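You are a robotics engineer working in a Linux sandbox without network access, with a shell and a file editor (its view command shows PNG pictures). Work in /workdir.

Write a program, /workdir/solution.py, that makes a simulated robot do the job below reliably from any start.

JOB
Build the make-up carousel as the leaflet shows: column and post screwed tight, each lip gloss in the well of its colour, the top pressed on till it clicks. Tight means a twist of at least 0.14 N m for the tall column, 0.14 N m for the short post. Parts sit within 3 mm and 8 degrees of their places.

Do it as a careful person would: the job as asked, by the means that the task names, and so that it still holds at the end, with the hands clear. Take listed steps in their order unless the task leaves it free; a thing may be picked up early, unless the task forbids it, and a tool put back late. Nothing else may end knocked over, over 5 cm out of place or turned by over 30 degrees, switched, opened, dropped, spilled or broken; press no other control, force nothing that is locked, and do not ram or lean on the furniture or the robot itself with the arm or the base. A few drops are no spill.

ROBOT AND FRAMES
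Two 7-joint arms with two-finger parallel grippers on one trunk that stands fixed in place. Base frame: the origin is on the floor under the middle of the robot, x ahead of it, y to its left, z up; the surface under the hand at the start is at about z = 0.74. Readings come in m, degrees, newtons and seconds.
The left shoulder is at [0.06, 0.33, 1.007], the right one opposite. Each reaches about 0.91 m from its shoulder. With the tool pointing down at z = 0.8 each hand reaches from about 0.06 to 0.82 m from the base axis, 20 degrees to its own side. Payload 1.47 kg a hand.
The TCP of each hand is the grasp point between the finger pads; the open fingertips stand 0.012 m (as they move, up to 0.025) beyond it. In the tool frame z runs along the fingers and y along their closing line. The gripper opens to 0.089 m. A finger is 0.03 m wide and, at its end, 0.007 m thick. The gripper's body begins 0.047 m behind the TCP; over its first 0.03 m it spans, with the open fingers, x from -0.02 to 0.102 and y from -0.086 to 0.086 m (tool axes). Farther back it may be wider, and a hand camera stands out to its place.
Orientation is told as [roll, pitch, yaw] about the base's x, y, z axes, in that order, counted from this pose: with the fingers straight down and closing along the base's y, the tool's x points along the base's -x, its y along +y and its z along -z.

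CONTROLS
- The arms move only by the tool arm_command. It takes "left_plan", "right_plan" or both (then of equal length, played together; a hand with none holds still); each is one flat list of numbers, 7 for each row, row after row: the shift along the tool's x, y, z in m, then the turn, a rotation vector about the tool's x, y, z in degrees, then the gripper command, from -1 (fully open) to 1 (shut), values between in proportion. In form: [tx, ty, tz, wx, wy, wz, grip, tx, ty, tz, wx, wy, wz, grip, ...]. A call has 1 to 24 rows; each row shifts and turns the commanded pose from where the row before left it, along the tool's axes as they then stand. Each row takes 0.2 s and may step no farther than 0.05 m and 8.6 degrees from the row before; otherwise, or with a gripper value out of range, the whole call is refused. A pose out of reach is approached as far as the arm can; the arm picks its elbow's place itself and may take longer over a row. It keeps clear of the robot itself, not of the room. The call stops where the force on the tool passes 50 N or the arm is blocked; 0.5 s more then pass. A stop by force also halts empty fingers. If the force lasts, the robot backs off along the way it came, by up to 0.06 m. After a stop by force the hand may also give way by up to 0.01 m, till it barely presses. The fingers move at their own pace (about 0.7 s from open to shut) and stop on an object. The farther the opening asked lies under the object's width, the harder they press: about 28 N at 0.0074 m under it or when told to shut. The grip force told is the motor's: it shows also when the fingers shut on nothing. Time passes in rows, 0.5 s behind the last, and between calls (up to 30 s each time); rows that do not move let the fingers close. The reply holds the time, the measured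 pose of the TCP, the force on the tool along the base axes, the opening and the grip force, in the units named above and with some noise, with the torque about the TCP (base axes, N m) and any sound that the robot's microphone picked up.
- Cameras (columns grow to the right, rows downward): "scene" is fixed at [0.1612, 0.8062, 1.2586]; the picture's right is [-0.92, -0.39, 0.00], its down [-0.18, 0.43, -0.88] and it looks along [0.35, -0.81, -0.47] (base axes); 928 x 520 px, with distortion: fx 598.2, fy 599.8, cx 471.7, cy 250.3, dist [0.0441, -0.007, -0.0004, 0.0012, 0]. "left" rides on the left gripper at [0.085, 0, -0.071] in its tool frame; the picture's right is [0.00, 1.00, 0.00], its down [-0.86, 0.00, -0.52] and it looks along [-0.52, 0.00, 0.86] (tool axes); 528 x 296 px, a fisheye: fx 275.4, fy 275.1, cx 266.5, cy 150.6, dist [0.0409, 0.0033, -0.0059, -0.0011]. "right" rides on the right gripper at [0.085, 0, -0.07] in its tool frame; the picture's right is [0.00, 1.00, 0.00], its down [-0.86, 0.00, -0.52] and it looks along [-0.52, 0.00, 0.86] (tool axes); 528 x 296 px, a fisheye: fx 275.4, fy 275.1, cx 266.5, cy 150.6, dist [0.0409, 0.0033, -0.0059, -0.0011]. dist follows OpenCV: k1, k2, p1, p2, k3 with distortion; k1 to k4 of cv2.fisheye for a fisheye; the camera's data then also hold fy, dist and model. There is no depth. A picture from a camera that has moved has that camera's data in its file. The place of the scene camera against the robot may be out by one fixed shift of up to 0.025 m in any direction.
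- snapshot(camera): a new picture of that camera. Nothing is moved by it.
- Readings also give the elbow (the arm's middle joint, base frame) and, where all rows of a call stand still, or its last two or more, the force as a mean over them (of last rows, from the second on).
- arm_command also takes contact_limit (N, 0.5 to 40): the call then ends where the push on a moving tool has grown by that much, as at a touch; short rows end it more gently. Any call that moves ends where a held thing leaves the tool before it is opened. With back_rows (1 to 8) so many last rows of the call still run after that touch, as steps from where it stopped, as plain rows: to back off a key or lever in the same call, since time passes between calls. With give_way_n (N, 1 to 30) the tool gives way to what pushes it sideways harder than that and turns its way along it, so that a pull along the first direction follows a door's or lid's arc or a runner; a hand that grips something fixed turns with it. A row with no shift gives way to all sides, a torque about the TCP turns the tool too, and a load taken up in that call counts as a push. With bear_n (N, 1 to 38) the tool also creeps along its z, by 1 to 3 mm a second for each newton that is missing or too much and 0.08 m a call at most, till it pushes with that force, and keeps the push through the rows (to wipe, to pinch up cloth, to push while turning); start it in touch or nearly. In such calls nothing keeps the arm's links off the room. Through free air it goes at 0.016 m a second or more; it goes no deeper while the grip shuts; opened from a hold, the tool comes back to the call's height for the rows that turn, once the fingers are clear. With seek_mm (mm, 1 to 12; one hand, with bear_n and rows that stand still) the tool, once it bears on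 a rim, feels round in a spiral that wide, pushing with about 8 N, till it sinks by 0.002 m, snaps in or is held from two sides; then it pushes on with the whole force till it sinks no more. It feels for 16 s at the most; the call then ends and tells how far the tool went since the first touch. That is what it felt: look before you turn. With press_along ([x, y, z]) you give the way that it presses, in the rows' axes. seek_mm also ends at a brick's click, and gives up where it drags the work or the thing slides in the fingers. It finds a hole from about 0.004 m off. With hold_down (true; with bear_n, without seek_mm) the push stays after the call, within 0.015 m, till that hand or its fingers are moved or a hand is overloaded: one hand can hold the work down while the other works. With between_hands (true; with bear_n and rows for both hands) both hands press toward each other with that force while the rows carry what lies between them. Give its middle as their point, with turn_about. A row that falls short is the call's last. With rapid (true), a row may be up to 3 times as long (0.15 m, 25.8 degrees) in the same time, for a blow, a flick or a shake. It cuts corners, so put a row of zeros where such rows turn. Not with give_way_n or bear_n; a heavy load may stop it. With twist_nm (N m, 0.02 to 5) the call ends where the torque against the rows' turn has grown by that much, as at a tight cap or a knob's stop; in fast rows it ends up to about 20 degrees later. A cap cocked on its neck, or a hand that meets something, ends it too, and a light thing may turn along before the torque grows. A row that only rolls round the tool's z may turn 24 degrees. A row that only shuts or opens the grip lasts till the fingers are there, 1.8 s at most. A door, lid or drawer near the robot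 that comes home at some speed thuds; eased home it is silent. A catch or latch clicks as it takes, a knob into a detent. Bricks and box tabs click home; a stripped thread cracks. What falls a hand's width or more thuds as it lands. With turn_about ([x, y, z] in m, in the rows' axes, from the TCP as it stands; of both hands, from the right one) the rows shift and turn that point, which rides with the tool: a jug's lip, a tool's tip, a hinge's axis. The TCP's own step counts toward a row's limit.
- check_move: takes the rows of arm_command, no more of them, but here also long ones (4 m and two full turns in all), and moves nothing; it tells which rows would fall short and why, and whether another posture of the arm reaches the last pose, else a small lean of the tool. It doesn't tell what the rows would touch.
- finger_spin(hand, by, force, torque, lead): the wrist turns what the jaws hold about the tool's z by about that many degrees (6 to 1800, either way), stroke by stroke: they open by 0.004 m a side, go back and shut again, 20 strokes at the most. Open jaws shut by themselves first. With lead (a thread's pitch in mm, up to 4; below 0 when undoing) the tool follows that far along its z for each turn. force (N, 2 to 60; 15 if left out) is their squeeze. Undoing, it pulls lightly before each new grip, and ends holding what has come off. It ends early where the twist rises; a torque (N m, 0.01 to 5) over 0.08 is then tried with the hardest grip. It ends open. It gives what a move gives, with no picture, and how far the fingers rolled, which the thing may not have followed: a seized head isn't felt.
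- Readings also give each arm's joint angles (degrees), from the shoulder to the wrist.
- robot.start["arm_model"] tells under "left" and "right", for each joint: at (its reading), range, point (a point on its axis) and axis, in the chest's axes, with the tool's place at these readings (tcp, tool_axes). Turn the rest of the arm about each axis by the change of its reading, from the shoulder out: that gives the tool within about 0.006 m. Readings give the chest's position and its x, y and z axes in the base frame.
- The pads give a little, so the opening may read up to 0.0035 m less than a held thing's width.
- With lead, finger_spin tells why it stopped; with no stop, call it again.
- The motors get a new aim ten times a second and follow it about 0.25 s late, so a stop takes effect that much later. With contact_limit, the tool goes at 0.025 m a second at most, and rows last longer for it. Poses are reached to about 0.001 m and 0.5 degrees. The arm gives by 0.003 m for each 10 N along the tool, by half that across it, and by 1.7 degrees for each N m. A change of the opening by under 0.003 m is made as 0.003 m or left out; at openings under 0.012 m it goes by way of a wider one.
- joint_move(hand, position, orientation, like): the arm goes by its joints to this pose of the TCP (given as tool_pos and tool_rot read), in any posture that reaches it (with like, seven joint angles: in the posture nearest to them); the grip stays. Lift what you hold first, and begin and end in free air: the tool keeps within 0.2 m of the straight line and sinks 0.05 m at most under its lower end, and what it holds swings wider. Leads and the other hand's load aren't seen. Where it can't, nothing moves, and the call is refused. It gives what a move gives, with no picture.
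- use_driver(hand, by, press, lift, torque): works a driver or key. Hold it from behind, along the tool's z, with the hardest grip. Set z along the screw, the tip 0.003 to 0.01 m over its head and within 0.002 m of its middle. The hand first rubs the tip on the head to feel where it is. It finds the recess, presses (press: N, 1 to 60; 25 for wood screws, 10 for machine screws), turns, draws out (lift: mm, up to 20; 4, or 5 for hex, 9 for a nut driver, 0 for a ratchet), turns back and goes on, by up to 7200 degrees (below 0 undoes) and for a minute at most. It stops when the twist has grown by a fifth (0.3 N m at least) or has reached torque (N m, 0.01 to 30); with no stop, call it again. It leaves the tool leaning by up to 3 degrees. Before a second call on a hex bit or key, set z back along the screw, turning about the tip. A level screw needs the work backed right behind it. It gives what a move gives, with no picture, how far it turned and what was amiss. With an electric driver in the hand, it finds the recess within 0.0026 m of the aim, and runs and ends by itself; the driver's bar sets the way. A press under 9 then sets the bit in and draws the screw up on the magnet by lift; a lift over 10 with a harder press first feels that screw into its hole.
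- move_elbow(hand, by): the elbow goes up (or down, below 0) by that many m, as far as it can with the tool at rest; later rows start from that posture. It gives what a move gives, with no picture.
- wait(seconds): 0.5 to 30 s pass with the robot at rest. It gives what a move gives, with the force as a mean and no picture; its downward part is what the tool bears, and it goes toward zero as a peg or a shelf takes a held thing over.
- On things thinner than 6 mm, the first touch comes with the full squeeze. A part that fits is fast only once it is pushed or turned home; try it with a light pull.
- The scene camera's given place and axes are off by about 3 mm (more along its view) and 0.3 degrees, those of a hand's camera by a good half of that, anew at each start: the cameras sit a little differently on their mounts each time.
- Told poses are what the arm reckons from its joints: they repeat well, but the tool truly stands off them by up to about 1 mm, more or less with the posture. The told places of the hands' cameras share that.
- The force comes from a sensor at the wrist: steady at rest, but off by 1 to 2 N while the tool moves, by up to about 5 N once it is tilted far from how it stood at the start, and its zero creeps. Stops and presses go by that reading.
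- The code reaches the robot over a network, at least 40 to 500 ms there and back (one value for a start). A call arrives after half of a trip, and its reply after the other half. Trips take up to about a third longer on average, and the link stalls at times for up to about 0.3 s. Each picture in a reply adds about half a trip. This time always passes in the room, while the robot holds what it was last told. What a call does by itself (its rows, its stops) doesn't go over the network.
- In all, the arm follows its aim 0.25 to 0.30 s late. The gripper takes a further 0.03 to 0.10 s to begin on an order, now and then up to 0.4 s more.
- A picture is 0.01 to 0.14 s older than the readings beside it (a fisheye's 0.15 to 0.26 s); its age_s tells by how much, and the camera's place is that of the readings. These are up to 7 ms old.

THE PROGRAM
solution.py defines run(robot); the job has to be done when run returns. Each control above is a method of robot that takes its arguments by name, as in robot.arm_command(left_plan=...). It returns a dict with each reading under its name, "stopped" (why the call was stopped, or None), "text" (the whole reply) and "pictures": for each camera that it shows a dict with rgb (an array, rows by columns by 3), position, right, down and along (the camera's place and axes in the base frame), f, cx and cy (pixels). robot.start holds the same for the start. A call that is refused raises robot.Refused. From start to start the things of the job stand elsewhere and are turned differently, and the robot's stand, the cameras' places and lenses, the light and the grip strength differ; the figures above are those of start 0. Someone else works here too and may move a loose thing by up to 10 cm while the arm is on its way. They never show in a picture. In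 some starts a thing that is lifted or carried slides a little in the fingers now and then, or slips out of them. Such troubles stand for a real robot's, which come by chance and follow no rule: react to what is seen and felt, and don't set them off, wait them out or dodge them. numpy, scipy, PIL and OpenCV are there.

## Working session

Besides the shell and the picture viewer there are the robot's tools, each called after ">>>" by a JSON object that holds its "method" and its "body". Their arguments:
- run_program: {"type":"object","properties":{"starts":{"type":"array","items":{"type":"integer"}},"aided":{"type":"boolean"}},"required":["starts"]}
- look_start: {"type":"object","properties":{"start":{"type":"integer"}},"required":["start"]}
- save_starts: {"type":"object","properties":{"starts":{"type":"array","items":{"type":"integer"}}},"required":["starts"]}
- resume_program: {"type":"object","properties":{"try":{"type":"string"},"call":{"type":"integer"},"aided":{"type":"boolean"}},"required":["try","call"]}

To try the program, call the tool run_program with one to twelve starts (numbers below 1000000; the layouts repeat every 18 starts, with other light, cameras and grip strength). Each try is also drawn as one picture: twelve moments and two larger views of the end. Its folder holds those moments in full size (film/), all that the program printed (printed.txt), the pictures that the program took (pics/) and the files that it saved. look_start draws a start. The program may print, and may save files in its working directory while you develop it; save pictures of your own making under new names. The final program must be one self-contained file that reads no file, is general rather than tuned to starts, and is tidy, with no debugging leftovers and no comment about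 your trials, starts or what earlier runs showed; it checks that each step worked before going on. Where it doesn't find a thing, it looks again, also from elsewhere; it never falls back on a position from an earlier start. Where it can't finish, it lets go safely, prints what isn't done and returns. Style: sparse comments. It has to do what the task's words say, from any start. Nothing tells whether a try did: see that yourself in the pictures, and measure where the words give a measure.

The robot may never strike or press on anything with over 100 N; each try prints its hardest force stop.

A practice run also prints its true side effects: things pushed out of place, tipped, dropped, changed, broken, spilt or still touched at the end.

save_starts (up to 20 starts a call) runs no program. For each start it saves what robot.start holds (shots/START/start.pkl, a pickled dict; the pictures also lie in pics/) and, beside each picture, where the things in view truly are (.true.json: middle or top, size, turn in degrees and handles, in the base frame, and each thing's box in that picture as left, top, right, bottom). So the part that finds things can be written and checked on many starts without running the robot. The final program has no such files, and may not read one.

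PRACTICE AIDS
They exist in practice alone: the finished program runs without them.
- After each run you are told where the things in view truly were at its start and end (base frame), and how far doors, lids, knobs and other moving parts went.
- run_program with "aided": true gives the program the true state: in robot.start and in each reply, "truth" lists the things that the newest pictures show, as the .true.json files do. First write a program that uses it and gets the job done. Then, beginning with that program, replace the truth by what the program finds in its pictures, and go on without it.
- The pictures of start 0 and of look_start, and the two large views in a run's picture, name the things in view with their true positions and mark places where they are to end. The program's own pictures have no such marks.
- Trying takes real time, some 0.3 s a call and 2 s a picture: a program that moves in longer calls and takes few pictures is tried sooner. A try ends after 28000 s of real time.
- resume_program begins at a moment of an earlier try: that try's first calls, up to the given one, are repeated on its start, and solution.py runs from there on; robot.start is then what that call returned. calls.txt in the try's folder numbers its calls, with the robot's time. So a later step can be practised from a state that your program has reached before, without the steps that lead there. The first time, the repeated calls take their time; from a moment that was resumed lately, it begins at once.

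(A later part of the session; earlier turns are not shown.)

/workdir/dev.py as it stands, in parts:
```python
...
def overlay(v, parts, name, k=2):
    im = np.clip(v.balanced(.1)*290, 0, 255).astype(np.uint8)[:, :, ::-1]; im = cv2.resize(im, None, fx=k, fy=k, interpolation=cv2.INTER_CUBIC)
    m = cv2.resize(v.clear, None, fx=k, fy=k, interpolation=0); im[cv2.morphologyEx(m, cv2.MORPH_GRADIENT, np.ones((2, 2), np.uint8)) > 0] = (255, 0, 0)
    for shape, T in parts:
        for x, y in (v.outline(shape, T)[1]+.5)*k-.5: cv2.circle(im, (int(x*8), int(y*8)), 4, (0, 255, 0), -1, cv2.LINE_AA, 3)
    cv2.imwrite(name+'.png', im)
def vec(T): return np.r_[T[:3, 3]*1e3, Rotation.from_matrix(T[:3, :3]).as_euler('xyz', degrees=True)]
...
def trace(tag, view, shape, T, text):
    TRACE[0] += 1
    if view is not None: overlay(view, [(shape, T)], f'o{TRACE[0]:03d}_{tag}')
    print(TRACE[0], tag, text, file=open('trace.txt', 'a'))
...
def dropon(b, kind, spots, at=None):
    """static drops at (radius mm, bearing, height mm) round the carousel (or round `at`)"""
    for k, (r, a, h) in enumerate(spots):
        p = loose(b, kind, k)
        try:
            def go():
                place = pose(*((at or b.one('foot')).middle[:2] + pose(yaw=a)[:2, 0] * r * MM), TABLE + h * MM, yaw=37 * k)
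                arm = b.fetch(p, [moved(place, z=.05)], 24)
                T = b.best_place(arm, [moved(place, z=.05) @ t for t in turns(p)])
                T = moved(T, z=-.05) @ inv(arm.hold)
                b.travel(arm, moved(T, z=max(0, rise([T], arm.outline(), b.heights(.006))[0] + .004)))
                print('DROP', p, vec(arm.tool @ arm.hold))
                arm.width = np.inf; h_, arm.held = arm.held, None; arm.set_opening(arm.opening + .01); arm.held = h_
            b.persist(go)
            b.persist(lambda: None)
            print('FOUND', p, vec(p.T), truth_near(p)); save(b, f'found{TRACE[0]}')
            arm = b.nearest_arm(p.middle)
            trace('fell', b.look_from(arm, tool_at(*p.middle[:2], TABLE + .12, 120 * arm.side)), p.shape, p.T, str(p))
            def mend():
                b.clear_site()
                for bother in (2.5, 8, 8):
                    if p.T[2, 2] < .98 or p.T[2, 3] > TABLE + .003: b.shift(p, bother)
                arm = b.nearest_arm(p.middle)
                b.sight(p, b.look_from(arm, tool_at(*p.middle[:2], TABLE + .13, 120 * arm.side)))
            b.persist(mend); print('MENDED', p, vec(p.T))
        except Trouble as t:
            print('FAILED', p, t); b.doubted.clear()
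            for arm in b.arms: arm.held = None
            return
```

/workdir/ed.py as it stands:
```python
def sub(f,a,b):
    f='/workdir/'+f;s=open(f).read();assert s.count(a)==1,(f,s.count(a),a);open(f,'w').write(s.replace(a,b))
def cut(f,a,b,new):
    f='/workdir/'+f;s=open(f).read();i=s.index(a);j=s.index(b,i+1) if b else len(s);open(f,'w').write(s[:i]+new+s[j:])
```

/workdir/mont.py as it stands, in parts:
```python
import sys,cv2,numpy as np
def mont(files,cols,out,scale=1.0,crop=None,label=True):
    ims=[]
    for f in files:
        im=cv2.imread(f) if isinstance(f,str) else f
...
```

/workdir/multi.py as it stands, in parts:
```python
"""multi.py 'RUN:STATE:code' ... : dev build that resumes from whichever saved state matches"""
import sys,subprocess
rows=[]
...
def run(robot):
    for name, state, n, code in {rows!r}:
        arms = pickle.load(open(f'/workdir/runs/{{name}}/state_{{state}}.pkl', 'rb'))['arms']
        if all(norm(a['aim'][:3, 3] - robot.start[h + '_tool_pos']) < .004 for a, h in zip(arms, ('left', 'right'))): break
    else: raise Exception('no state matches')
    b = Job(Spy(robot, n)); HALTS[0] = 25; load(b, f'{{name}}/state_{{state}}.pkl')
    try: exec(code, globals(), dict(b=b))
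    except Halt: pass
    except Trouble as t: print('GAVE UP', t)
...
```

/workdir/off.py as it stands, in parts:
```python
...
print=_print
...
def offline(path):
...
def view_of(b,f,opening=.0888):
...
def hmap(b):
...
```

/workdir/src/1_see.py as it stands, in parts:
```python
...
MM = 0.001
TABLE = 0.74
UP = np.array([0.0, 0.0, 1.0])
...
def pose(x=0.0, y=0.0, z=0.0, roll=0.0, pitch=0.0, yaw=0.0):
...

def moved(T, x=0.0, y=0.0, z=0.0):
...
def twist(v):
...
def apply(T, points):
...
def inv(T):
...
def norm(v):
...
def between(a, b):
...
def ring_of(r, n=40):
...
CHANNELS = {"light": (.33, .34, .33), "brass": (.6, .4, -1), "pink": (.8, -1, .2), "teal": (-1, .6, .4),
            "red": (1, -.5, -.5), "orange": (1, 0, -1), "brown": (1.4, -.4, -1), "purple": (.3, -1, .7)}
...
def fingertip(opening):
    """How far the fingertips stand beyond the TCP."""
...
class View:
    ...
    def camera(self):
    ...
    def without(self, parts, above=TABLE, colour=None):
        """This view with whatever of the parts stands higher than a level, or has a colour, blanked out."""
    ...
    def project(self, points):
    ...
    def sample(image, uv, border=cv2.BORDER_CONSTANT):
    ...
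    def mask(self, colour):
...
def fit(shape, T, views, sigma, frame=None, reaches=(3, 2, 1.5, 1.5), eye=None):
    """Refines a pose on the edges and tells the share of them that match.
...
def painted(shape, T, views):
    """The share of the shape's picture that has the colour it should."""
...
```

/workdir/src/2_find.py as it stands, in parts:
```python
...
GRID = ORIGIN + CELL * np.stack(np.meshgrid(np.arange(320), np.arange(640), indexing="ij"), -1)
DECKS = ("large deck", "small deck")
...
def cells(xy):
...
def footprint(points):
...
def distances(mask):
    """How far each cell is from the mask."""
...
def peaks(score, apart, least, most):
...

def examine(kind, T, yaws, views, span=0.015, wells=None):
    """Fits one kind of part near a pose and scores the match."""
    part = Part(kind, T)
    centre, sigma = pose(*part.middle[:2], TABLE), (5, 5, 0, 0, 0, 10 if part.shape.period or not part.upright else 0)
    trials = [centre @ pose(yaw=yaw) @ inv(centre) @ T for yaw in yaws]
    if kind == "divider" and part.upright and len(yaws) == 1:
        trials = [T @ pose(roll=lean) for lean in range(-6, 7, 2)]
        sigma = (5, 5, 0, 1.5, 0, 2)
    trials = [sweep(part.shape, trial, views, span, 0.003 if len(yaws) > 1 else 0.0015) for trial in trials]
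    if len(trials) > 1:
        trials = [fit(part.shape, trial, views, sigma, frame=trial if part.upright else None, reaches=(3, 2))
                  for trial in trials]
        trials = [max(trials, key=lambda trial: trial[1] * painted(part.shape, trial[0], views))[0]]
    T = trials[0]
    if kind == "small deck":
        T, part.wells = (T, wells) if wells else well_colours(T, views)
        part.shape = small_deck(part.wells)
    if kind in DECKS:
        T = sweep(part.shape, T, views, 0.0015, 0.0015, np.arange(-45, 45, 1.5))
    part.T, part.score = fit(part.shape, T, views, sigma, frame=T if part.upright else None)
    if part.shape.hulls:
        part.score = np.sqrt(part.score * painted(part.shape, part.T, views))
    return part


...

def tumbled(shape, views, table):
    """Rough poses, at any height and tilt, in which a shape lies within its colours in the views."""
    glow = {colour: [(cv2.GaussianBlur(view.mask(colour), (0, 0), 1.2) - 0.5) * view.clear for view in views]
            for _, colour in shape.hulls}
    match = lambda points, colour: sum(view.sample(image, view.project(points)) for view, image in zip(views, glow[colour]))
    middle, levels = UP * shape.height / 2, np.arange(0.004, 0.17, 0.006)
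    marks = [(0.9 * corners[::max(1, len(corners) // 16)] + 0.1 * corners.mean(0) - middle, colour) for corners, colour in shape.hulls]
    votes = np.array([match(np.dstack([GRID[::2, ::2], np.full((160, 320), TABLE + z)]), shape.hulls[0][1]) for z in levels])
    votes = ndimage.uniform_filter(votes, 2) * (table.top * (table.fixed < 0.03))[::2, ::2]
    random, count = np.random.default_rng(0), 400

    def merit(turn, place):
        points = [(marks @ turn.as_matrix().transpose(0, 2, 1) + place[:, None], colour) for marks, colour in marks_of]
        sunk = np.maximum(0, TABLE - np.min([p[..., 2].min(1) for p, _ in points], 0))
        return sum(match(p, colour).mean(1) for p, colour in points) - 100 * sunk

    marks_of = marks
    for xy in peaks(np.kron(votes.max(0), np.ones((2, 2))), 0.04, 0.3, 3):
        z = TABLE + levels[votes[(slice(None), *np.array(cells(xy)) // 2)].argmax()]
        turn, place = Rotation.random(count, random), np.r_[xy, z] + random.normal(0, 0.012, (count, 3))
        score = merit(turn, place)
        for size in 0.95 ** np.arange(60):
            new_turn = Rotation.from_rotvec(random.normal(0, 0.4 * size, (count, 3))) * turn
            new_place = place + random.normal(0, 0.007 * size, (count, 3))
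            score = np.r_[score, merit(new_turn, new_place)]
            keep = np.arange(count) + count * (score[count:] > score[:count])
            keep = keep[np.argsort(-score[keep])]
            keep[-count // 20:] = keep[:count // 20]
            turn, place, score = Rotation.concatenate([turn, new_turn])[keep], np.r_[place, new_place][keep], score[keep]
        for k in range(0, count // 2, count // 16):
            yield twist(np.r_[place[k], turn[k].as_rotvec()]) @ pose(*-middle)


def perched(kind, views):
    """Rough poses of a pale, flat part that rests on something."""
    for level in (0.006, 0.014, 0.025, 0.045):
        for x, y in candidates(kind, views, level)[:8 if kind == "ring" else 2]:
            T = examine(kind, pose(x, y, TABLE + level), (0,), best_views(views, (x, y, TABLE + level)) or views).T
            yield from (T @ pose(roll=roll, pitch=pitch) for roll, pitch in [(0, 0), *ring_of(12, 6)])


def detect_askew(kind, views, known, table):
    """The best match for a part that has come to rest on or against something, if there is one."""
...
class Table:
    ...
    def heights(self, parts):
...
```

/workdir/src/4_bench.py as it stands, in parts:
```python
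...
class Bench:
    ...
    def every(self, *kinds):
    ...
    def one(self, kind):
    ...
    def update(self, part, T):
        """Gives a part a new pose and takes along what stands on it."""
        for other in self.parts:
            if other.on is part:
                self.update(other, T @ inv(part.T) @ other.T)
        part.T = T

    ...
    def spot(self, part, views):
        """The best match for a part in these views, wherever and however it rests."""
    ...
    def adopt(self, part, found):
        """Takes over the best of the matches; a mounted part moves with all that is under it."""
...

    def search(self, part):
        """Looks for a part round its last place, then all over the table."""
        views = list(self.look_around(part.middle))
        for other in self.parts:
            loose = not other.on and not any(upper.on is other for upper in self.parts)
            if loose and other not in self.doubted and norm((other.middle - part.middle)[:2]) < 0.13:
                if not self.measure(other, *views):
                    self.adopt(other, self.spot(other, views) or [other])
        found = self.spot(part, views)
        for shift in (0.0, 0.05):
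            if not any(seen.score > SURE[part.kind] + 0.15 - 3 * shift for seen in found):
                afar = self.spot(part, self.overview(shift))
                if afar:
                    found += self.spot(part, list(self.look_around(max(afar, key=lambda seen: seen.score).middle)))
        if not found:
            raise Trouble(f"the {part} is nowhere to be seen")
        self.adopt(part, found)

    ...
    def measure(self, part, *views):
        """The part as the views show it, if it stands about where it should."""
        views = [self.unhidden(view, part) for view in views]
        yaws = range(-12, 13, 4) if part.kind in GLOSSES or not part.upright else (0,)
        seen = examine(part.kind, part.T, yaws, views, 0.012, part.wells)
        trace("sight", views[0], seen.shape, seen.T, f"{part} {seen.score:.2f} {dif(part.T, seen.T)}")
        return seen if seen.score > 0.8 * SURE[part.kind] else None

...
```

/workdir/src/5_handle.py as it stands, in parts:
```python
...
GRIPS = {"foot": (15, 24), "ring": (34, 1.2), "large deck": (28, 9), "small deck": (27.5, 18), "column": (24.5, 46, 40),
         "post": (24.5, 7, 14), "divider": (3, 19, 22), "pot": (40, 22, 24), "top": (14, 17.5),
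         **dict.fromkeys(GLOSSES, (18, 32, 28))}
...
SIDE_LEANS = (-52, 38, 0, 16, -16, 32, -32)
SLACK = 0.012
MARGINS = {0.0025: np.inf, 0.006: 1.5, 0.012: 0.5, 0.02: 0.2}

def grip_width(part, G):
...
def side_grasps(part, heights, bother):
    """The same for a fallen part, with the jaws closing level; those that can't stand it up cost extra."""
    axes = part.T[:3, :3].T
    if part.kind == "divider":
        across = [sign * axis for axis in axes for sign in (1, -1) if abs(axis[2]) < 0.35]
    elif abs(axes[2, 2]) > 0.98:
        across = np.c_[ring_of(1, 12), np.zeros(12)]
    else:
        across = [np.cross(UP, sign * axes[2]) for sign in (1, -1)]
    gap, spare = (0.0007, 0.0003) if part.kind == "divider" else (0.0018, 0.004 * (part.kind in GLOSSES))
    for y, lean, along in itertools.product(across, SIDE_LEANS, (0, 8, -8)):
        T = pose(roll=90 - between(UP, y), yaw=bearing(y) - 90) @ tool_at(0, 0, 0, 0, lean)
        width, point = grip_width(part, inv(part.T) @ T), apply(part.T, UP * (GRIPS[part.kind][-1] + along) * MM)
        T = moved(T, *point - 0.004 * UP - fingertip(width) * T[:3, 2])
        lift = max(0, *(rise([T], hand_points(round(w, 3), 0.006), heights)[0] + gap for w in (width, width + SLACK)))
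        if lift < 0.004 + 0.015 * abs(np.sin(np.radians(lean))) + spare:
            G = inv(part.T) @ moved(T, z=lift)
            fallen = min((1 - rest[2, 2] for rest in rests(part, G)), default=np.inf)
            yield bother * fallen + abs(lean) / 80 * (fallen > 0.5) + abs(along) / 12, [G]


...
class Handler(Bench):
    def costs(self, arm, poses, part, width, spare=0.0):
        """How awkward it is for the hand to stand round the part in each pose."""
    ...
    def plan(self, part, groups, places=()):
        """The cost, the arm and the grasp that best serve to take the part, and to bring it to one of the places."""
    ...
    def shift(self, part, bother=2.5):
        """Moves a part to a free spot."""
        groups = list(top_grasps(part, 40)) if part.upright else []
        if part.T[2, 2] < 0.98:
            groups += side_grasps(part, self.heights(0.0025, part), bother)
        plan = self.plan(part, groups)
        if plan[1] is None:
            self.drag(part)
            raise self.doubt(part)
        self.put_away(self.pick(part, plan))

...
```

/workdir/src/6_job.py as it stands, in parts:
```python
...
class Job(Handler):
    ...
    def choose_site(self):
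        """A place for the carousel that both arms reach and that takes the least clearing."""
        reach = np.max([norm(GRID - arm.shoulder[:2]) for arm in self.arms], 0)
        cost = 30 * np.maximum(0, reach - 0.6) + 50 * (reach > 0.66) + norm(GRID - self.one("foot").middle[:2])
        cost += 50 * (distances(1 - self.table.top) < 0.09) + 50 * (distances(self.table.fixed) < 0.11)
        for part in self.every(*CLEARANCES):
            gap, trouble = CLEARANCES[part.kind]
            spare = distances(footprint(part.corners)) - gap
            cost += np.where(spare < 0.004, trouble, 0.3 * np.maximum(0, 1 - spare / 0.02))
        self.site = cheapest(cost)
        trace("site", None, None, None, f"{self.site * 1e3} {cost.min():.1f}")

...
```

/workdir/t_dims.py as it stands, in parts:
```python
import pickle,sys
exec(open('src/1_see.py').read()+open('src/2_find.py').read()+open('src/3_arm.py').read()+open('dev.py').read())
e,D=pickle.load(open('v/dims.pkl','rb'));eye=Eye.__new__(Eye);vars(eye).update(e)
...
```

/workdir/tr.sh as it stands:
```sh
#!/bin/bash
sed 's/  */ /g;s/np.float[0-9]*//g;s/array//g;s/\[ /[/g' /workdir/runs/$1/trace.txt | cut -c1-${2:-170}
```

```bash
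cd /workdir; grep SAVED runs/035_start12/trace.txt | tail -8 | tr '\n' ' '; sed -n '397,401p' runs/035_start12/calls.txt | cut -c1-100; sed -n '399p' runs/035_start12/log.txt | cut -c1-150;  ./tr.sh 036_start12 200 | head -40; ls runs/036_start12/ | grep -E "fell|found"
```

```text
SAVED 12 + 309 SAVED 13 + 334 SAVED 14 + 381 SAVED 15 + 399 SAVED 16 + 421 SAVED 17 + 447 SAVED 18 + 469 SAVED 19 + 505 397 1063.6 s arm_command
398 1066.0 s arm_command
399 1066.4 s snapshot
400 1070.3 s arm_command
401 1074.3 s arm_command
399 snapshot {'camera': 'right'}
1 sight divider 0.58 [-1.8 -0.1 0. -0. -4.3 0.1]
2 took left 0.0027 [1.3 0.4 1. ] [508.1 371.2 789.3 -175.4 0.3 -90.6]
DROP divider [405.6 25.8 789.5 0.2 -0.1 0.4]
3 spot divider [(0.4, ([406.7, 22.1, 770.9, -92.8, -60.3, -16.9]))]
4 spot divider [(0.78, ([393. , 49.8, 778.6, 95.1, 6.5, 69.8]))]
5 spot divider [(0.23, ([433. , 55.1, 774.6, 21.3, 77.5, -120.5]))]
6 spot divider [(0.11, ([382.7, 15.6, 837.2, 135.9, -41.3, 98.4]))]
Trying again: the divider is nowhere to be seen.
SAVED trouble6 + 227
7 spot divider [(0.41, ([409.1, 63.4, 775.9, -151.6, 84.3, 95.7]))]
8 spot divider [(0.56, ([402.8, 55.6, 799. , -118.3, -48.9, -122.6]))]
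9 spot divider [(0.4, ([421.4, 63.4, 768.7, -78.4, 58.3, 168.9]))]
10 spot divider []
Trying again: the divider is nowhere to be seen.
SAVED trouble10 + 281
11 spot divider [(0.38, ([425.6, 48.9, 774.9, 145.5, 74.1, -2.4]))]
12 spot divider [(0.56, ([433.6, 34.1, 770.9, -86.2, 12.8, 69. ]))]
13 spot divider [(0.33, ([406.2, 61.9, 776.2, -110. , 86.4, 158.9]))]
14 spot divider []
Trying again: the divider is nowhere to be seen.
SAVED trouble14 + 335
15 unwind left [-10.1 -6.4 1.1 102.2 0. 83.9 -53.8]
16 spot divider [(0.38, ([390. , 25.4, 764.7, -38.2, 73.9, -2.1]))]
17 spot divider [(0.56, ([401.7, 52.8, 802.1, 118.2, 49. , 56.7]))]
18 spot divider [(0.29, ([395.9, 21.4, 780.9, -49.5, 78.5, -9.6]))]
19 spot divider [(0.45, ([399.1, 47.6, 797.4, 42.6, 72.5, -25. ]))]
20 spot divider [(0.42, ([392.2, 23.4, 765. , 33.6, -83.9, -145.1]))]
FOUND divider [392.2 23.4 765. 33.6 -83.9 -145.1] truth divider [13.8 -1.8 11.1] tilt 90 vs 85
SAVED found20 + 398
21 fell divider
22 drag [400.2 43.8 820.3 180. 0. -45. ] [400.5 -5.2 800.8 -179.7 0. -45. ] [-0.2 0.3 0.3] None
Trying again: the divider isn't where it should be.
SAVED trouble22 + 404
23 spot divider [(0.5, ([404.9, 20.7, 761.8, -43.2, 47.1, 12.1]))]
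24 unwind right [1.5 -6.2 -9.8 102. -1.1 84.2 -53.1]
25 spot divider [(0.58, ([428. , 19.7, 786.8, -66.8, 49.2, 57. ]))]
26 spot divider [(0.22, ([397.5, 19.6, 772.7, -84.5, 75.6, -36.2]))]
27 drag [413.2 37.9 828.4 180. 0. -15. ] [392.4 -8.3 810.4 -179.9 0.3 -15.2] [-0.2 0.4 0.5] None
Trying again: the divider isn't where it should be.
SAVED trouble27 + 447
o021_fell.png
o079_fell.png
state_found20.pkl
state_found78.pkl
```

```bash
cd /workdir && ls runs/036_start12/pics | grep png | sed -n '1,14p' | tr '\n' ' '; cat > t_ask.py <<'E'
exec(open('off.py').read())
from mont import mont
b=offline('036_start12/state_trouble6.pkl')
P=sorted([f for f in glob.glob('runs/036_start12/pics/*.png') if 'scene' not in f],key=lambda f:int(f.split('/')[-1].split('_')[0]))
print(len(P),[f[-13:] for f in P[:12]])
E
python3 t_ask.py
```

```text
1010_right.png 1012_right.png 1014_right.png 1016_right.png 1027_left.png 1029_left.png 1031_left.png 1034_left.png 1036_left.png 1038_left.png 1040_left.png 1044_right.png 1046_right.png 1048_right.png 479 ['/197_left.png', '/198_left.png', '199_right.png', '/202_left.png', '/204_left.png', '/214_left.png', '/217_left.png', '/219_left.png', '/222_left.png', '/225_left.png', '/228_left.png', '/230_left.png']
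```

```bash
cd /workdir && python3 -c "
from mont import *
mont([f'runs/036_start12/pics/{n}_left.png' for n in (214,217,219,222,225,228)]+['runs/036_start12/o021_fell.png','runs/036_start12/o079_fell.png'][:0],3,'v/m.png',1.0,None)"
```

```text
(no output)
```

View /workdir/v/m.png

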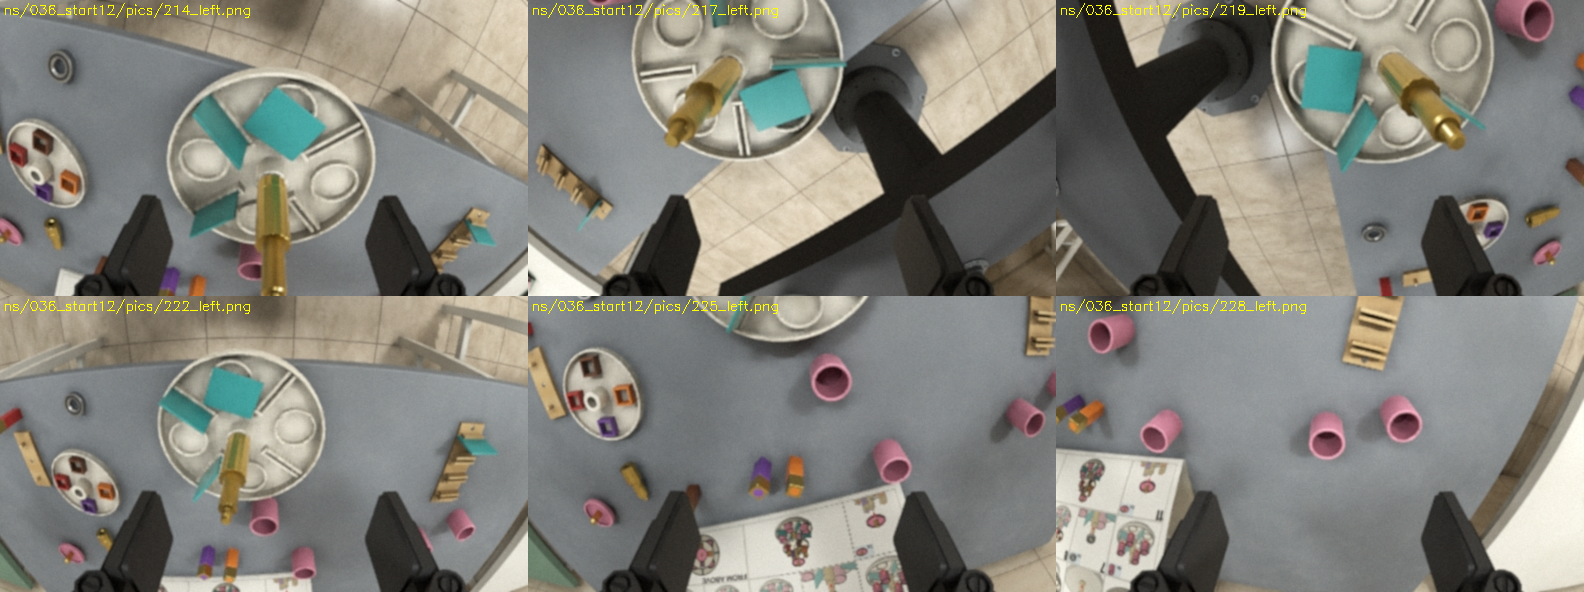

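```bash
cd /workdir && cat > t_ask.py <<'E'
exec(open('off.py').read())
from mont import mont
b=offline('036_start12/state_trouble6.pkl')
V=[view_of(b,f'runs/036_start12/pics/{n}_left.png') for n in (214,217,219)]
p=b.doubted[0]; others=[o for o in b.parts if o is not p]
W=[v.without(others,colour='teal') for v in V]
t=time.time(); R=list(tumbled(p.shape,W,b.table)); print(time.time()-t)
for T in R[:10]:
    T2,sh=fit(p.shape,T,W,(6,6,8,10,10,10),pose(*apply(T,[0,0,.022])),(8,5,3,2,1.5,1.5))
    print(apply(T,[0,0,.022])*1e3,T[2,:3],apply(T2,[0,0,.022])*1e3,round(sh,2),round(painted(p.shape,T2,W),2))
ims=[]
for k,v in enumerate(W):
    overlay(v,[(p.shape,R[0])],f'v/a{k}',1); ims+=[f'v/a{k}.png']
for v in W: ims.append(np.dstack([np.uint8(v.mask('teal')*200+55*v.clear)]*3))
mont(ims,3,'v/m.png',1.0,None)
E
python3 t_ask.py
```

```text
0.3865981101989746
[412.5  43.3 768.9] [-1.  -0.   0.1] [409.5  37.3 770. ] 0.11 0.98
[412.5  43.3 768.9] [-1.  -0.   0.1] [409.5  37.3 770. ] 0.11 0.98
[412.5  43.3 768.9] [-1.  -0.   0.1] [409.5  37.3 770. ] 0.11 0.98
[412.6  43.2 768.9] [-1.  -0.   0.1] [399.   45.4 769.6] 0.1 0.94
[413.4  42.9 769. ] [-1.   0.   0.1] [411.3  36.1 779.3] 0.13 0.96
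[412.5  43.4 769.2] [-1.  -0.   0.1] [410.5  40.9 771.1] 0.06 0.99
[413.6  43.1 769.1] [-1.   0.   0.1] [412.1  36.5 776.8] 0.13 0.97
[412.2  43.3 769.6] [-1.  -0.   0.1] [407.3  37.7 768.2] 0.18 0.97
[412.5  43.3 769.2] [-1.   0.  -0.1] [399.2  45.5 769. ] 0.11 0.94
[412.5  43.3 769.2] [-1.   0.  -0.1] [399.2  45.5 769. ] 0.11 0.94
```

View /workdir/v/m.png

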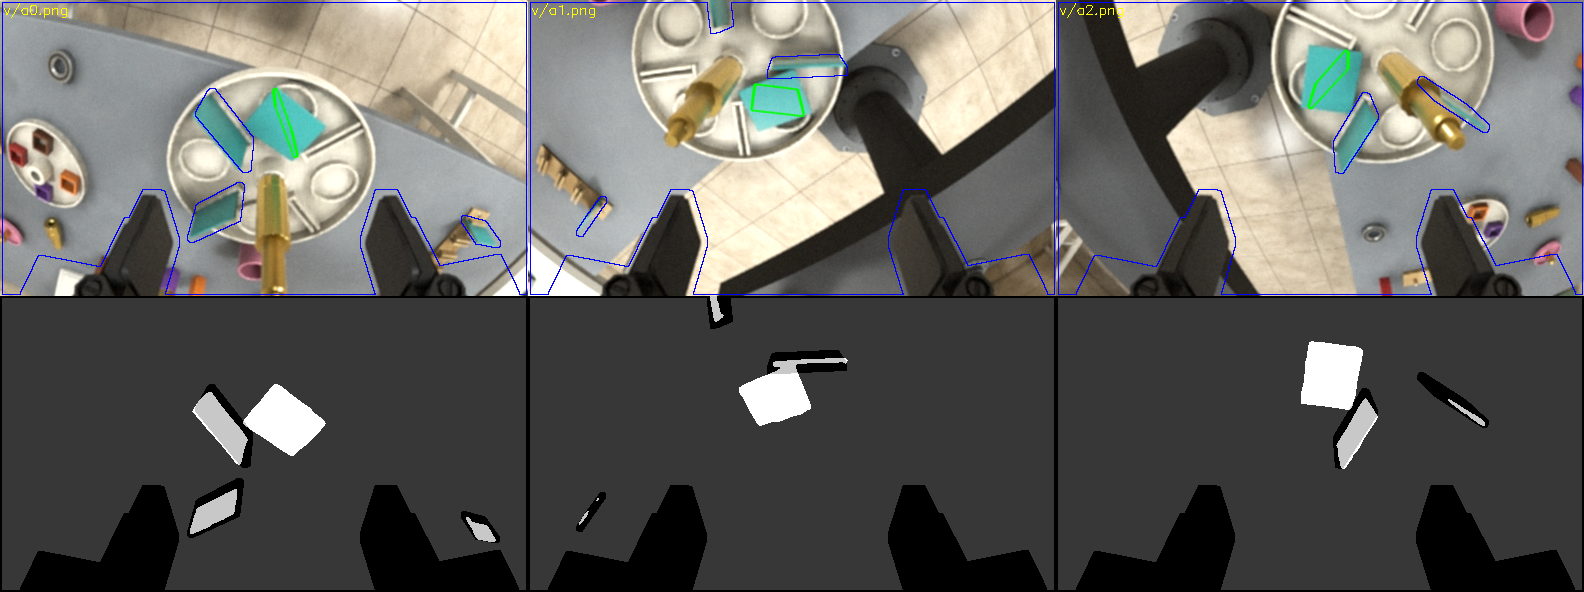

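```bash
cd /workdir && python3 - <<'E'
from ed import *
cut('src/2_find.py','def tumbled(','def perched','''def tumbled(shape, views, table):
    """Rough poses, at any height and tilt, in which a shape best covers its colours in the views."""
    random, count, middle = np.random.default_rng(0), 400, UP * shape.height / 2
    edges = random.choice(shape.edges[shape.edges[:, 13] >= 0], 60, replace=False)
    marks, colours = 0.93 * (edges[:, :3] - middle), np.array(list(CHANNELS))[edges[:, 12].astype(int)]
    glows = [{colour: (cv2.GaussianBlur(view.mask(colour), (0, 0), 1.2) - 0.5) * view.clear for colour in colours}
             for view in views]

    def merit(turn, place):
        points = marks @ turn.as_matrix().transpose(0, 2, 1) + place[:, None]
        total = np.zeros(count)
        for view, glow in zip(views, glows):
            uv = view.project(points)
            spread = uv - uv.mean(1, keepdims=True)
            area = np.sqrt(abs(np.linalg.det(spread.transpose(0, 2, 1) @ spread)))
            total += area * sum(view.sample(glow[colour], uv[:, colours == colour]).sum(1) for colour in glow)
        return np.where(points[..., 2].min(1) > TABLE - 0.002, total, -np.inf)

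    levels = TABLE + np.arange(0.004, 0.17, 0.006)
    votes = np.array([sum(view.sample(glow[shape.hulls[0][1]], view.project(np.dstack([GRID[::2, ::2], np.full((160, 320), z)])))
                          for view, glow in zip(views, glows)) for z in levels])
    votes = np.kron(ndimage.uniform_filter(votes, 3), np.ones((1, 2, 2))) * table.top * (table.fixed < 0.03)
    for xy in peaks(votes.max(0), 0.04, 0.25, 3):
        turn = Rotation.random(count, random)
        place = np.r_[xy, levels[votes[(slice(None), *cells(xy))].argmax()]] + random.normal(0, 0.012, (count, 3))
        score = merit(turn, place)
        for size in 0.96 ** np.arange(70):
            new_turn = Rotation.from_rotvec(random.normal(0, 0.4 * size, (count, 3))) * turn
            new_place = place + random.normal(0, 0.007 * size, (count, 3))
            score = np.r_[score, merit(new_turn, new_place)]
            keep = np.arange(count) + count * (score[count:] > score[:count])
            keep = keep[np.argsort(-score[keep])]
            keep[-count // 20:] = keep[:count // 20]
            turn, place, score = Rotation.concatenate([turn, new_turn])[keep], np.r_[place, new_place][keep], score[keep]
        for k in range(0, count // 2, count // 16):
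            yield twist(np.r_[place[k], turn[k].as_rotvec()]) @ pose(*-middle)


''')
E
cat > t_ask.py <<'E'
exec(open('off.py').read())
from mont import mont
run='036_start12'
b=offline(run+'/state_trouble6.pkl')
P=sorted([f for f in glob.glob(f'runs/{run}/pics/*.png') if 'scene' not in f],key=lambda f:int(f.split('/')[-1].split('_')[0]))
V=[view_of(b,f) for f in P[5:60]]
p=b.doubted[0]; others=[o for o in b.parts if o is not p]
for a,e in ((0,3),(3,11),(11,14),(14,22),(22,25),(25,28),(36,39)):
    t=time.time(); r=detect_askew('divider',V[a:e],others,b.table)
    print(P[5+a][-13:],[(round(float(q.score),2),q.middle*1e3,np.round(100*q.T[2,:3])) for q in r],round(time.time()-t,1))
E
python3 t_ask.py
```

```text
/214_left.png [(0.84, array([413.7,  43.7, 777.9]), array([  6., 100.,   2.]))] 1.3
/222_left.png [(0.93, array([414. ,  42.7, 777.3]), array([  5., 100.,   5.]))] 3.6
/245_left.png [(0.81, array([413.4,  43.6, 777.7]), array([ -5., 100.,  -3.]))] 1.3
/253_left.png [(0.87, array([413.5,  42.2, 779.2]), array([  6., 100.,   2.]))] 3.4
/273_left.png [(0.83, array([413.5,  43.6, 777.8]), array([ -5., 100.,   2.]))] 1.3
/281_left.png [] 1.4
/311_left.png [] 1.5
```

```bash
cd /workdir && sed -i 's/(0.0007, 0.0003) if part.kind == "divider"/(0.0007, 0.001) if part.kind == "divider"/' src/5_handle.py && cat > t_ask.py <<'E'
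exec(open('off.py').read())
from mont import mont
run='036_start12'
b=offline(run+'/state_trouble6.pkl')
P=sorted([f for f in glob.glob(f'runs/{run}/pics/*.png') if 'scene' not in f],key=lambda f:int(f.split('/')[-1].split('_')[0]))
V=[view_of(b,f) for f in P[5:8]]
p=b.doubted[0]
b.adopt(p,b.spot(p,V))
def show(b,p):
    g=list(side_grasps(p,b.heights(.0025,p),2.5)); print(len(g),'grasps')
    for pen,(G,) in g:
        c=[float(b.costs(a,[p.T@G],p,grip_width(p,G))[0]) for a in b.arms]
        print(round(pen,2),grip_width(p,G),vec(p.T@G),np.round(c,1))
show(b,p)
im=cv2.resize(hmap(b)[170:290,240:360],None,fx=4,fy=4,interpolation=0)
b=offline(run+'/state_found78.pkl'); p=[q for q in b.every('pot') if not q.upright][0]
g=list(side_grasps(p,b.heights(.0025,p),2.5)); c,a,G=b.plan(p,g); print(len(g),c,vec(p.T@G))
mont([im,cv2.resize(cv2.imread(f'runs/{run}/o079_fell.png'),None,fx=.8,fy=.8)],2,'v/m.png')
E
python3 t_ask.py; ./tr.sh 036_start12 200 | grep -A14 "FOUND pot"
```

```text
0 grasps
22 1.6538035399184388 [ 425.8  126.3  811.1  180.   -52.  -119.8]
FOUND pot [405.3 90.5 787.5 -68.3 25.4 -20.1] truth brush pot [0.9 -1.3 -0.2] tilt 71 vs 70
SAVED found78 + 922
79 fell pot
80 sight pot 0.87 [0.5 0. -0. -0. 0. -0. ]
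81 took left 0.0399 [-1. 1. 0.7] [426. 126.8 811.8 -179.8 -51.8 -120.2]
82 down True [0.6 0.2 0.8 -0.3 -0. -0.1] [-0.8 0.8 1.9] [445. 235. 740. 0. 0. -2.9]
83 sight divider 0.50 [-14.6 6.8 -0. 0. 0. 16. ]
Trying again: the divider has moved.
SAVED trouble83 + 944
84 sight divider 0.44 [5. -1.4 -0. 0. 0. -6.8]
85 nogrip 0.0000
86 nopick False [0.1 0.1 0.6 0.3 -0.2 0. ]
Trying again: the divider isn't where it should be.
SAVED trouble86 + 953
87 spot divider [(0.34, ([415.4, 1.4, 789.2, -32.4, -39.5, -48.6]))]
```

View /workdir/v/m.png

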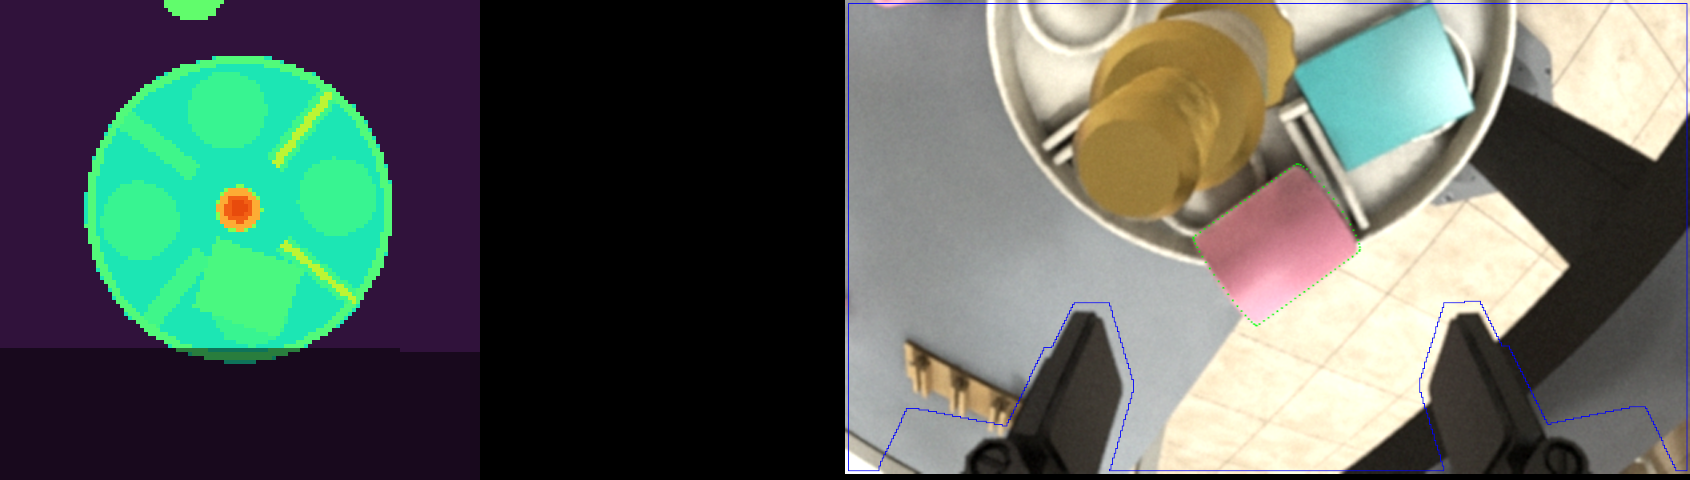

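```bash
cd /workdir && python3 - <<'E'
from ed import *
f='src/5_handle.py'
sub(f,'MARGINS = {0.0025: np.inf,','MARGINS = {0.0: np.inf, 0.0025: 6,')
sub(f,'''    for y, lean, along in itertools.product(across, SIDE_LEANS, (0, 8, -8)):
''','''    for y, lean, along in itertools.product(across, SIDE_LEANS, (0, 8, -8, 16, -16)):
''')
sub(f,'''        width, point = grip_width(part, inv(part.T) @ T), apply(part.T, UP * (GRIPS[part.kind][-1] + along) * MM)
        T = moved(T, *point - 0.004 * UP - fingertip(width) * T[:3, 2])
''','''        width, point = grip_width(part, inv(part.T) @ T), apply(part.T, UP * GRIPS[part.kind][-1] * MM)
        point += along * MM * (axes[0] if abs(axes[2] @ y) > 0.5 else axes[2])
        T = moved(T, *point - 0.004 * UP - fingertip(width) * T[:3, 2])
''')
sub(f,'side_grasps(part, self.heights(0.0025, part), bother)','side_grasps(part, self.heights(0.0, part), bother)')
sub('src/6_job.py','''        cost += 50 * (distances(1 - self.table.top) < 0.09) + 50''','''        inland = distances(1 - self.table.top)
        cost += 50 * (inland < 0.09) + 8 * np.maximum(0, 0.15 - inland) + 50''')
E
cat > t_ask.py <<'E'
exec(open('off.py').read())
run='036_start12'
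b=offline(run+'/state_trouble6.pkl')
P=sorted([f for f in glob.glob(f'runs/{run}/pics/*.png') if 'scene' not in f],key=lambda f:int(f.split('/')[-1].split('_')[0]))
V=[view_of(b,f) for f in P[5:8]]
p=b.doubted[0]
b.adopt(p,b.spot(p,V)); print(vec(p.T))
deck=b.one('large deck'); print(vec(inv(deck.T)@p.T@pose(z=.022)))
def feas():
    g=list(side_grasps(p,b.heights(0.,p),2.5)); c,a,G=b.plan(p,g); return len(g),c
print(feas())
for SLACK in (.012,.008,.006):
    rng=np.random.default_rng(1); ok=[]
    while len(ok)<24:
        T=deck.T@pose(yaw=rng.uniform(0,360))@pose(rng.uniform(45,70)*MM,0,.0135,yaw=rng.uniform(0,180))@pose(0,.022,0,roll=90)
        p.T=T; 
        if (b.table.heights([q for q in b.parts if q is not p])[footprint(p.corners)>0]>.0395).any(): continue
        ok.append(feas()[1])
    print(SLACK,np.round(ok,0))
E
python3 t_ask.py
```

```text
[ 434.4   36.2  777.5   89.    -3.3 -109.6]
[-35.5 -35.   12.9  89.   -3.3 -71.5]
(0, inf)
0.012 [ 3.  5.  5.  5.  3. inf  3. 11.  5.  6. 16.  5. inf 13. inf  5.  3.  4. inf  5. inf  5.  3.  8.]
0.008 [ 4.  5.  5.  5.  3. inf  3.  5.  3.  6. 10.  5.  8. 13. inf  5.  4.  3. inf  6. inf  5.  3.  6.]
0.006 [ 4.  5.  5.  5.  3. inf  3.  5.  3.  6. 10.  5.  8. 13. inf  5.  4.  3. inf  6. 13.  8.  3.  6.]
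```

```bash
cd /workdir && python3 - <<'E'
from ed import *
cut('src/4_bench.py','''        for other in self.parts:
            loose =''','        found = self.spot(part, views)','''        self.review(part.middle, views)
''')
sub('src/4_bench.py','''    def search(self, part):''','''    def review(self, point, views):
        """Brings the poses of the parts round a point up to date."""
        for part in self.parts:
            loose = not part.on and not any(other.on is part for other in self.parts)
            if (loose or part.kind in DECKS) and part not in self.doubted and norm((part.middle - point)[:2]) < 0.13:
                seen = self.measure(part, *views)
                self.adopt(part, [seen] if seen else self.spot(part, views) or [part])

    def search(self, part):''')
E
cat > t_pot.py <<'E'
exec(open('off.py').read())
def hollow(T,view):
    rim,inside=(view.project(apply(T,np.c_[ring_of(r,24),np.full(24,.046)])) for r in (.0185,.012))
    seen=view.sample(view.clear,rim)*view.sample(view.clear,inside)>0
    shade=view.shade(); d=view.sample(shade,rim)-view.sample(shade,inside)
    return np.mean(abs(d[seen])) if seen.sum()>8 else np.nan
for s in (8,9,10,11,12,13):
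    run=f'035_start{s}'; b=offline(run+'/state_7.pkl'); out=[]
    P=sorted([f for f in glob.glob(f'runs/{run}/pics/*.png') if 'scene' not in f],key=lambda f:int(f.split('/')[-1].split('_')[0]))[2:75]
    for f in P:
        v=view_of(b,f)
        for p in b.every('pot'):
            if norm(v.camera[:3,3]-p.middle)<.3 and v.sample(v.clear,v.project(p.middle[None]))[0]:
                q=b.measure(p,v)
                if q and q.score>.5: out.append((norm(v.camera[:3,3]-p.middle),hollow(q.T,v)))
    o=np.array(out); near=o[o[:,0]<.19,1]; print(s,len(o),'all min %.2f med %.2f'%(np.nanmin(o[:,1]),np.nanmedian(o[:,1])),'near',np.round(np.sort(near)*100)[:8])
E
python3 t_pot.py
```

```text
8 34 all min 0.55 med 1.09 near [ 55.  89.  90.  91. 101. 112. 116. 121.]
9 31 all min 0.53 med 0.79 near [61. 64. 67. 78. 79. 79. 81. 89.]
10 36 all min 0.68 med 0.92 near [75. 80. 81. 85. 86. 86. 87. 95.]
11 29 all min 0.48 med 0.80 near [48. 70. 72. 78. 80. 86. 86. 91.]
12 45 all min 0.55 med 0.85 near [64. 78. 79. 79. 80. 85. 87. 90.]
13 23 all min 0.45 med 0.74 near [ 45.  47.  71.  73.  83.  94.  95. 105.]
```

```bash
cd /workdir && python3 - <<'E'
from ed import *
sub('src/4_bench.py','''                self.adopt(part, [seen] if seen else self.spot(part, views) or [part])''','''                if seen or loose:
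                    self.adopt(part, [seen] if seen else self.spot(part, views) or [part])''')
sub('src/2_find.py','def examine(','''def mouth(T, views):
    """Above zero where the upper end of a pot's pose looks open, below where it looks shut."""
    total = 0
    for view in views:
        if between(T[:3, 2], view.camera[:3, 3] - apply(T, UP * 0.046)) < 70:
            rim, inside = (view.project(apply(T, np.c_[ring_of(r, 24), np.full(24, 46)] * MM)) for r in (18.5, 12))
            contrast = abs(view.sample(view.shade(), rim) - view.sample(view.shade(), inside))
            total += (np.minimum(contrast, 0.35) - 0.15) @ (view.sample(view.clear, rim) * view.sample(view.clear, inside))
    return total


def examine(''')
sub('src/4_bench.py','''        trace("sight", views[0]''','''        over = seen.T @ pose(z=part.shape.height, roll=180)
        if part.kind == "pot" and mouth(over, views) > mouth(seen.T, views) + 1:
            seen.T = over
        trace("sight", views[0]''')
sub('dev.py','''            print('FAILED', p, t); b.doubted.clear()
            for arm in b.arms: arm.held = None
            return''','''            print('FAILED', p, t); raise Halt''')
sub('multi.py','HALTS[0] = 25','HALTS[0] = 9')
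E
python3 multi.py '035_start12:5:dropon(b,"divider",[(62,200,50),(70,20,60)]);dropon(b,"pot",[(66,150,50)]);dropon(b,"ring",[(60,100,60)])' '035_start12:13:dropon(b,"brown",[(45,20,170),(58,200,170)]);dropon(b,"post",[(10,20,190)]);dropon(b,"top",[(45,100,230)])' '035_start12:0:dropon(b,"ring",[(30,20,70)]);dropon(b,"large deck",[(150,100,70)]);dropon(b,"small deck",[(80,200,90)]);dropon(b,"column",[(30,200,80)])'
```

```text
1712 solution.py
035_start12 5 call 161
035_start12 13 call 334
035_start12 0 call 49
```

>>> {"method": "resume_program", "body": {"try": "035_start12", "call": 161, "aided": true}}

```text
start 12: the program ran to its end; ended at 567 s after 44 calls; force stops 0; side effects: ut car divider1 is still touched; picture: runs/038_start12/film.png
truly, at the start (base frame, m): carousel foot middle [0.595, -0.048, 0.773], turned 90.0 degrees; bearing ring middle [0.461, -0.091, 0.744], turned -134.0 degrees; bearing ring middle [0.433, -0.187, 0.744], turned -116.0 degrees; divider middle [0.478, 0.38, 0.768], turned -90.0 degrees; brush pot middle [0.728, 0.145, 0.763], turned -5.0 degrees; divider middle [0.511, 0.38, 0.768], turned -90.0 degrees; brush pot middle [0.691, 0.357, 0.763], turned -7.0 degrees; divider middle [0.55, 0.38, 0.768], turned -90.0 degrees; brush pot middle [0.605, 0.076, 0.763], turned -174.0 degrees; divider middle [0.586, 0.38, 0.768], turned -90.0 degrees; brush pot middle [0.651, 0.436, 0.763], turned 173.0 degrees; lip gloss middle [0.442, -0.321, 0.771], turned 88.0 degrees; lip gloss middle [0.72, -0.024, 0.771], turned 127.0 degrees; lip gloss middle [0.724, 0.019, 0.771], turned -25.0 degrees; lip gloss middle [0.75, -0.138, 0.771], turned 176.0 degrees; large deck middle [0.538, 0.224, 0.754], turned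 -82.0 degrees
truly, at the end (base frame, m): carousel foot middle [0.463, 0.048, 0.773], turned 52.0 degrees; bearing ring middle [0.433, -0.187, 0.744], turned -116.0 degrees; divider middle [0.478, 0.38, 0.768], turned -90.0 degrees; brush pot middle [0.728, 0.145, 0.763], turned -5.0 degrees; divider middle [0.533, 0.337, 0.808], turned -83.0 degrees; brush pot middle [0.691, 0.357, 0.763], turned -7.0 degrees; divider middle [0.514, 0.008, 0.791], turned -38.0 degrees; brush pot middle [0.605, 0.076, 0.763], turned -174.0 degrees; divider middle [0.423, -0.003, 0.791], turned -129.0 degrees; brush pot middle [0.651, 0.436, 0.763], turned 173.0 degrees; lip gloss middle [0.442, -0.321, 0.771], turned 88.0 degrees; lip gloss middle [0.72, -0.024, 0.771], turned 127.0 degrees; lip gloss middle [0.724, 0.019, 0.771], turned -25.0 degrees; lip gloss middle [0.75, -0.138, 0.771], turned 176.0 degrees; large deck middle [0.463, 0.048, 0.779], turned -128.0 degrees; small deck middle [0.575, -0.222, 0.754], turned -99.0 degrees
Trying again: the divider slipped out of the fingers.
Trying again: the divider isn't where it should be.
Trying again: no room for the hand with the divider.
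Trying again: no room for the hand with the divider.
Trying again: no room for the hand with the divider.
Trying again: no room for the hand with the divider.
Trying again: no room for the hand with the divider.
Trying again: no room for the hand with the divider.
Trying again: no room for the hand with the divider.
Trying again: no room for the hand with the divider.
```

```bash
cd /workdir; ./tr.sh 038_start12 240 | head -16; python3 -c "
from mont import *
import glob
mont(sorted(glob.glob('runs/038_start12/o0*_sight.png'))[-4:],2,'v/m.png',0.6,None)"
```

```text
1 sight divider 0.51 [-1.6 -0.1 -0. -0.1 -4.4 0.2]
2 took left 0.0027 [0.6 0.7 0.8] [507.8 371.3 789.1 -175.5 0.1 -90.2]
3 slip 0.0 0.0027 None [506. 371.5 830.4 -175.5 0.1 -90.2]
Trying again: the divider slipped out of the fingers.
SAVED trouble3 + 172
4 sight divider 0.69 [-2.2 -1.6 0. 0. 3.5 0.3]
5 spot divider [(0.66, ([513.2, 337.1, 741.5, 90. , 0. , 94.2])), (0.91, ([555. , 339.3, 752.4, 92.6, 21.5, -82.9]))]
6 sight divider 1.00 [0.2 -0.9 0. -0. 0. -0.2]
7 nogrip 0.0000
8 nopick False [-0.1 0.3 -0.9 -0.3 0.1 -0.1]
Trying again: the divider isn't where it should be.
SAVED trouble8 + 188
9 sight divider 0.78 [-0.8 0.4 -0.1 0.1 1.6 0.6]
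10 spot divider [(0.64, ([556.5, 340.7, 741.5, 90. , -0. , -84.8])), (0.93, ([511.6, 334.9, 750.4, 86.9, -21.8, 96.8]))]
11 sight divider 0.69 [0.7 -3. -0. -0. 0. -0.3]
12 took left 0.0440 [0.2 0. 1.4] [534.4 319.1 769. -176.4 37.7 -82.5]
```

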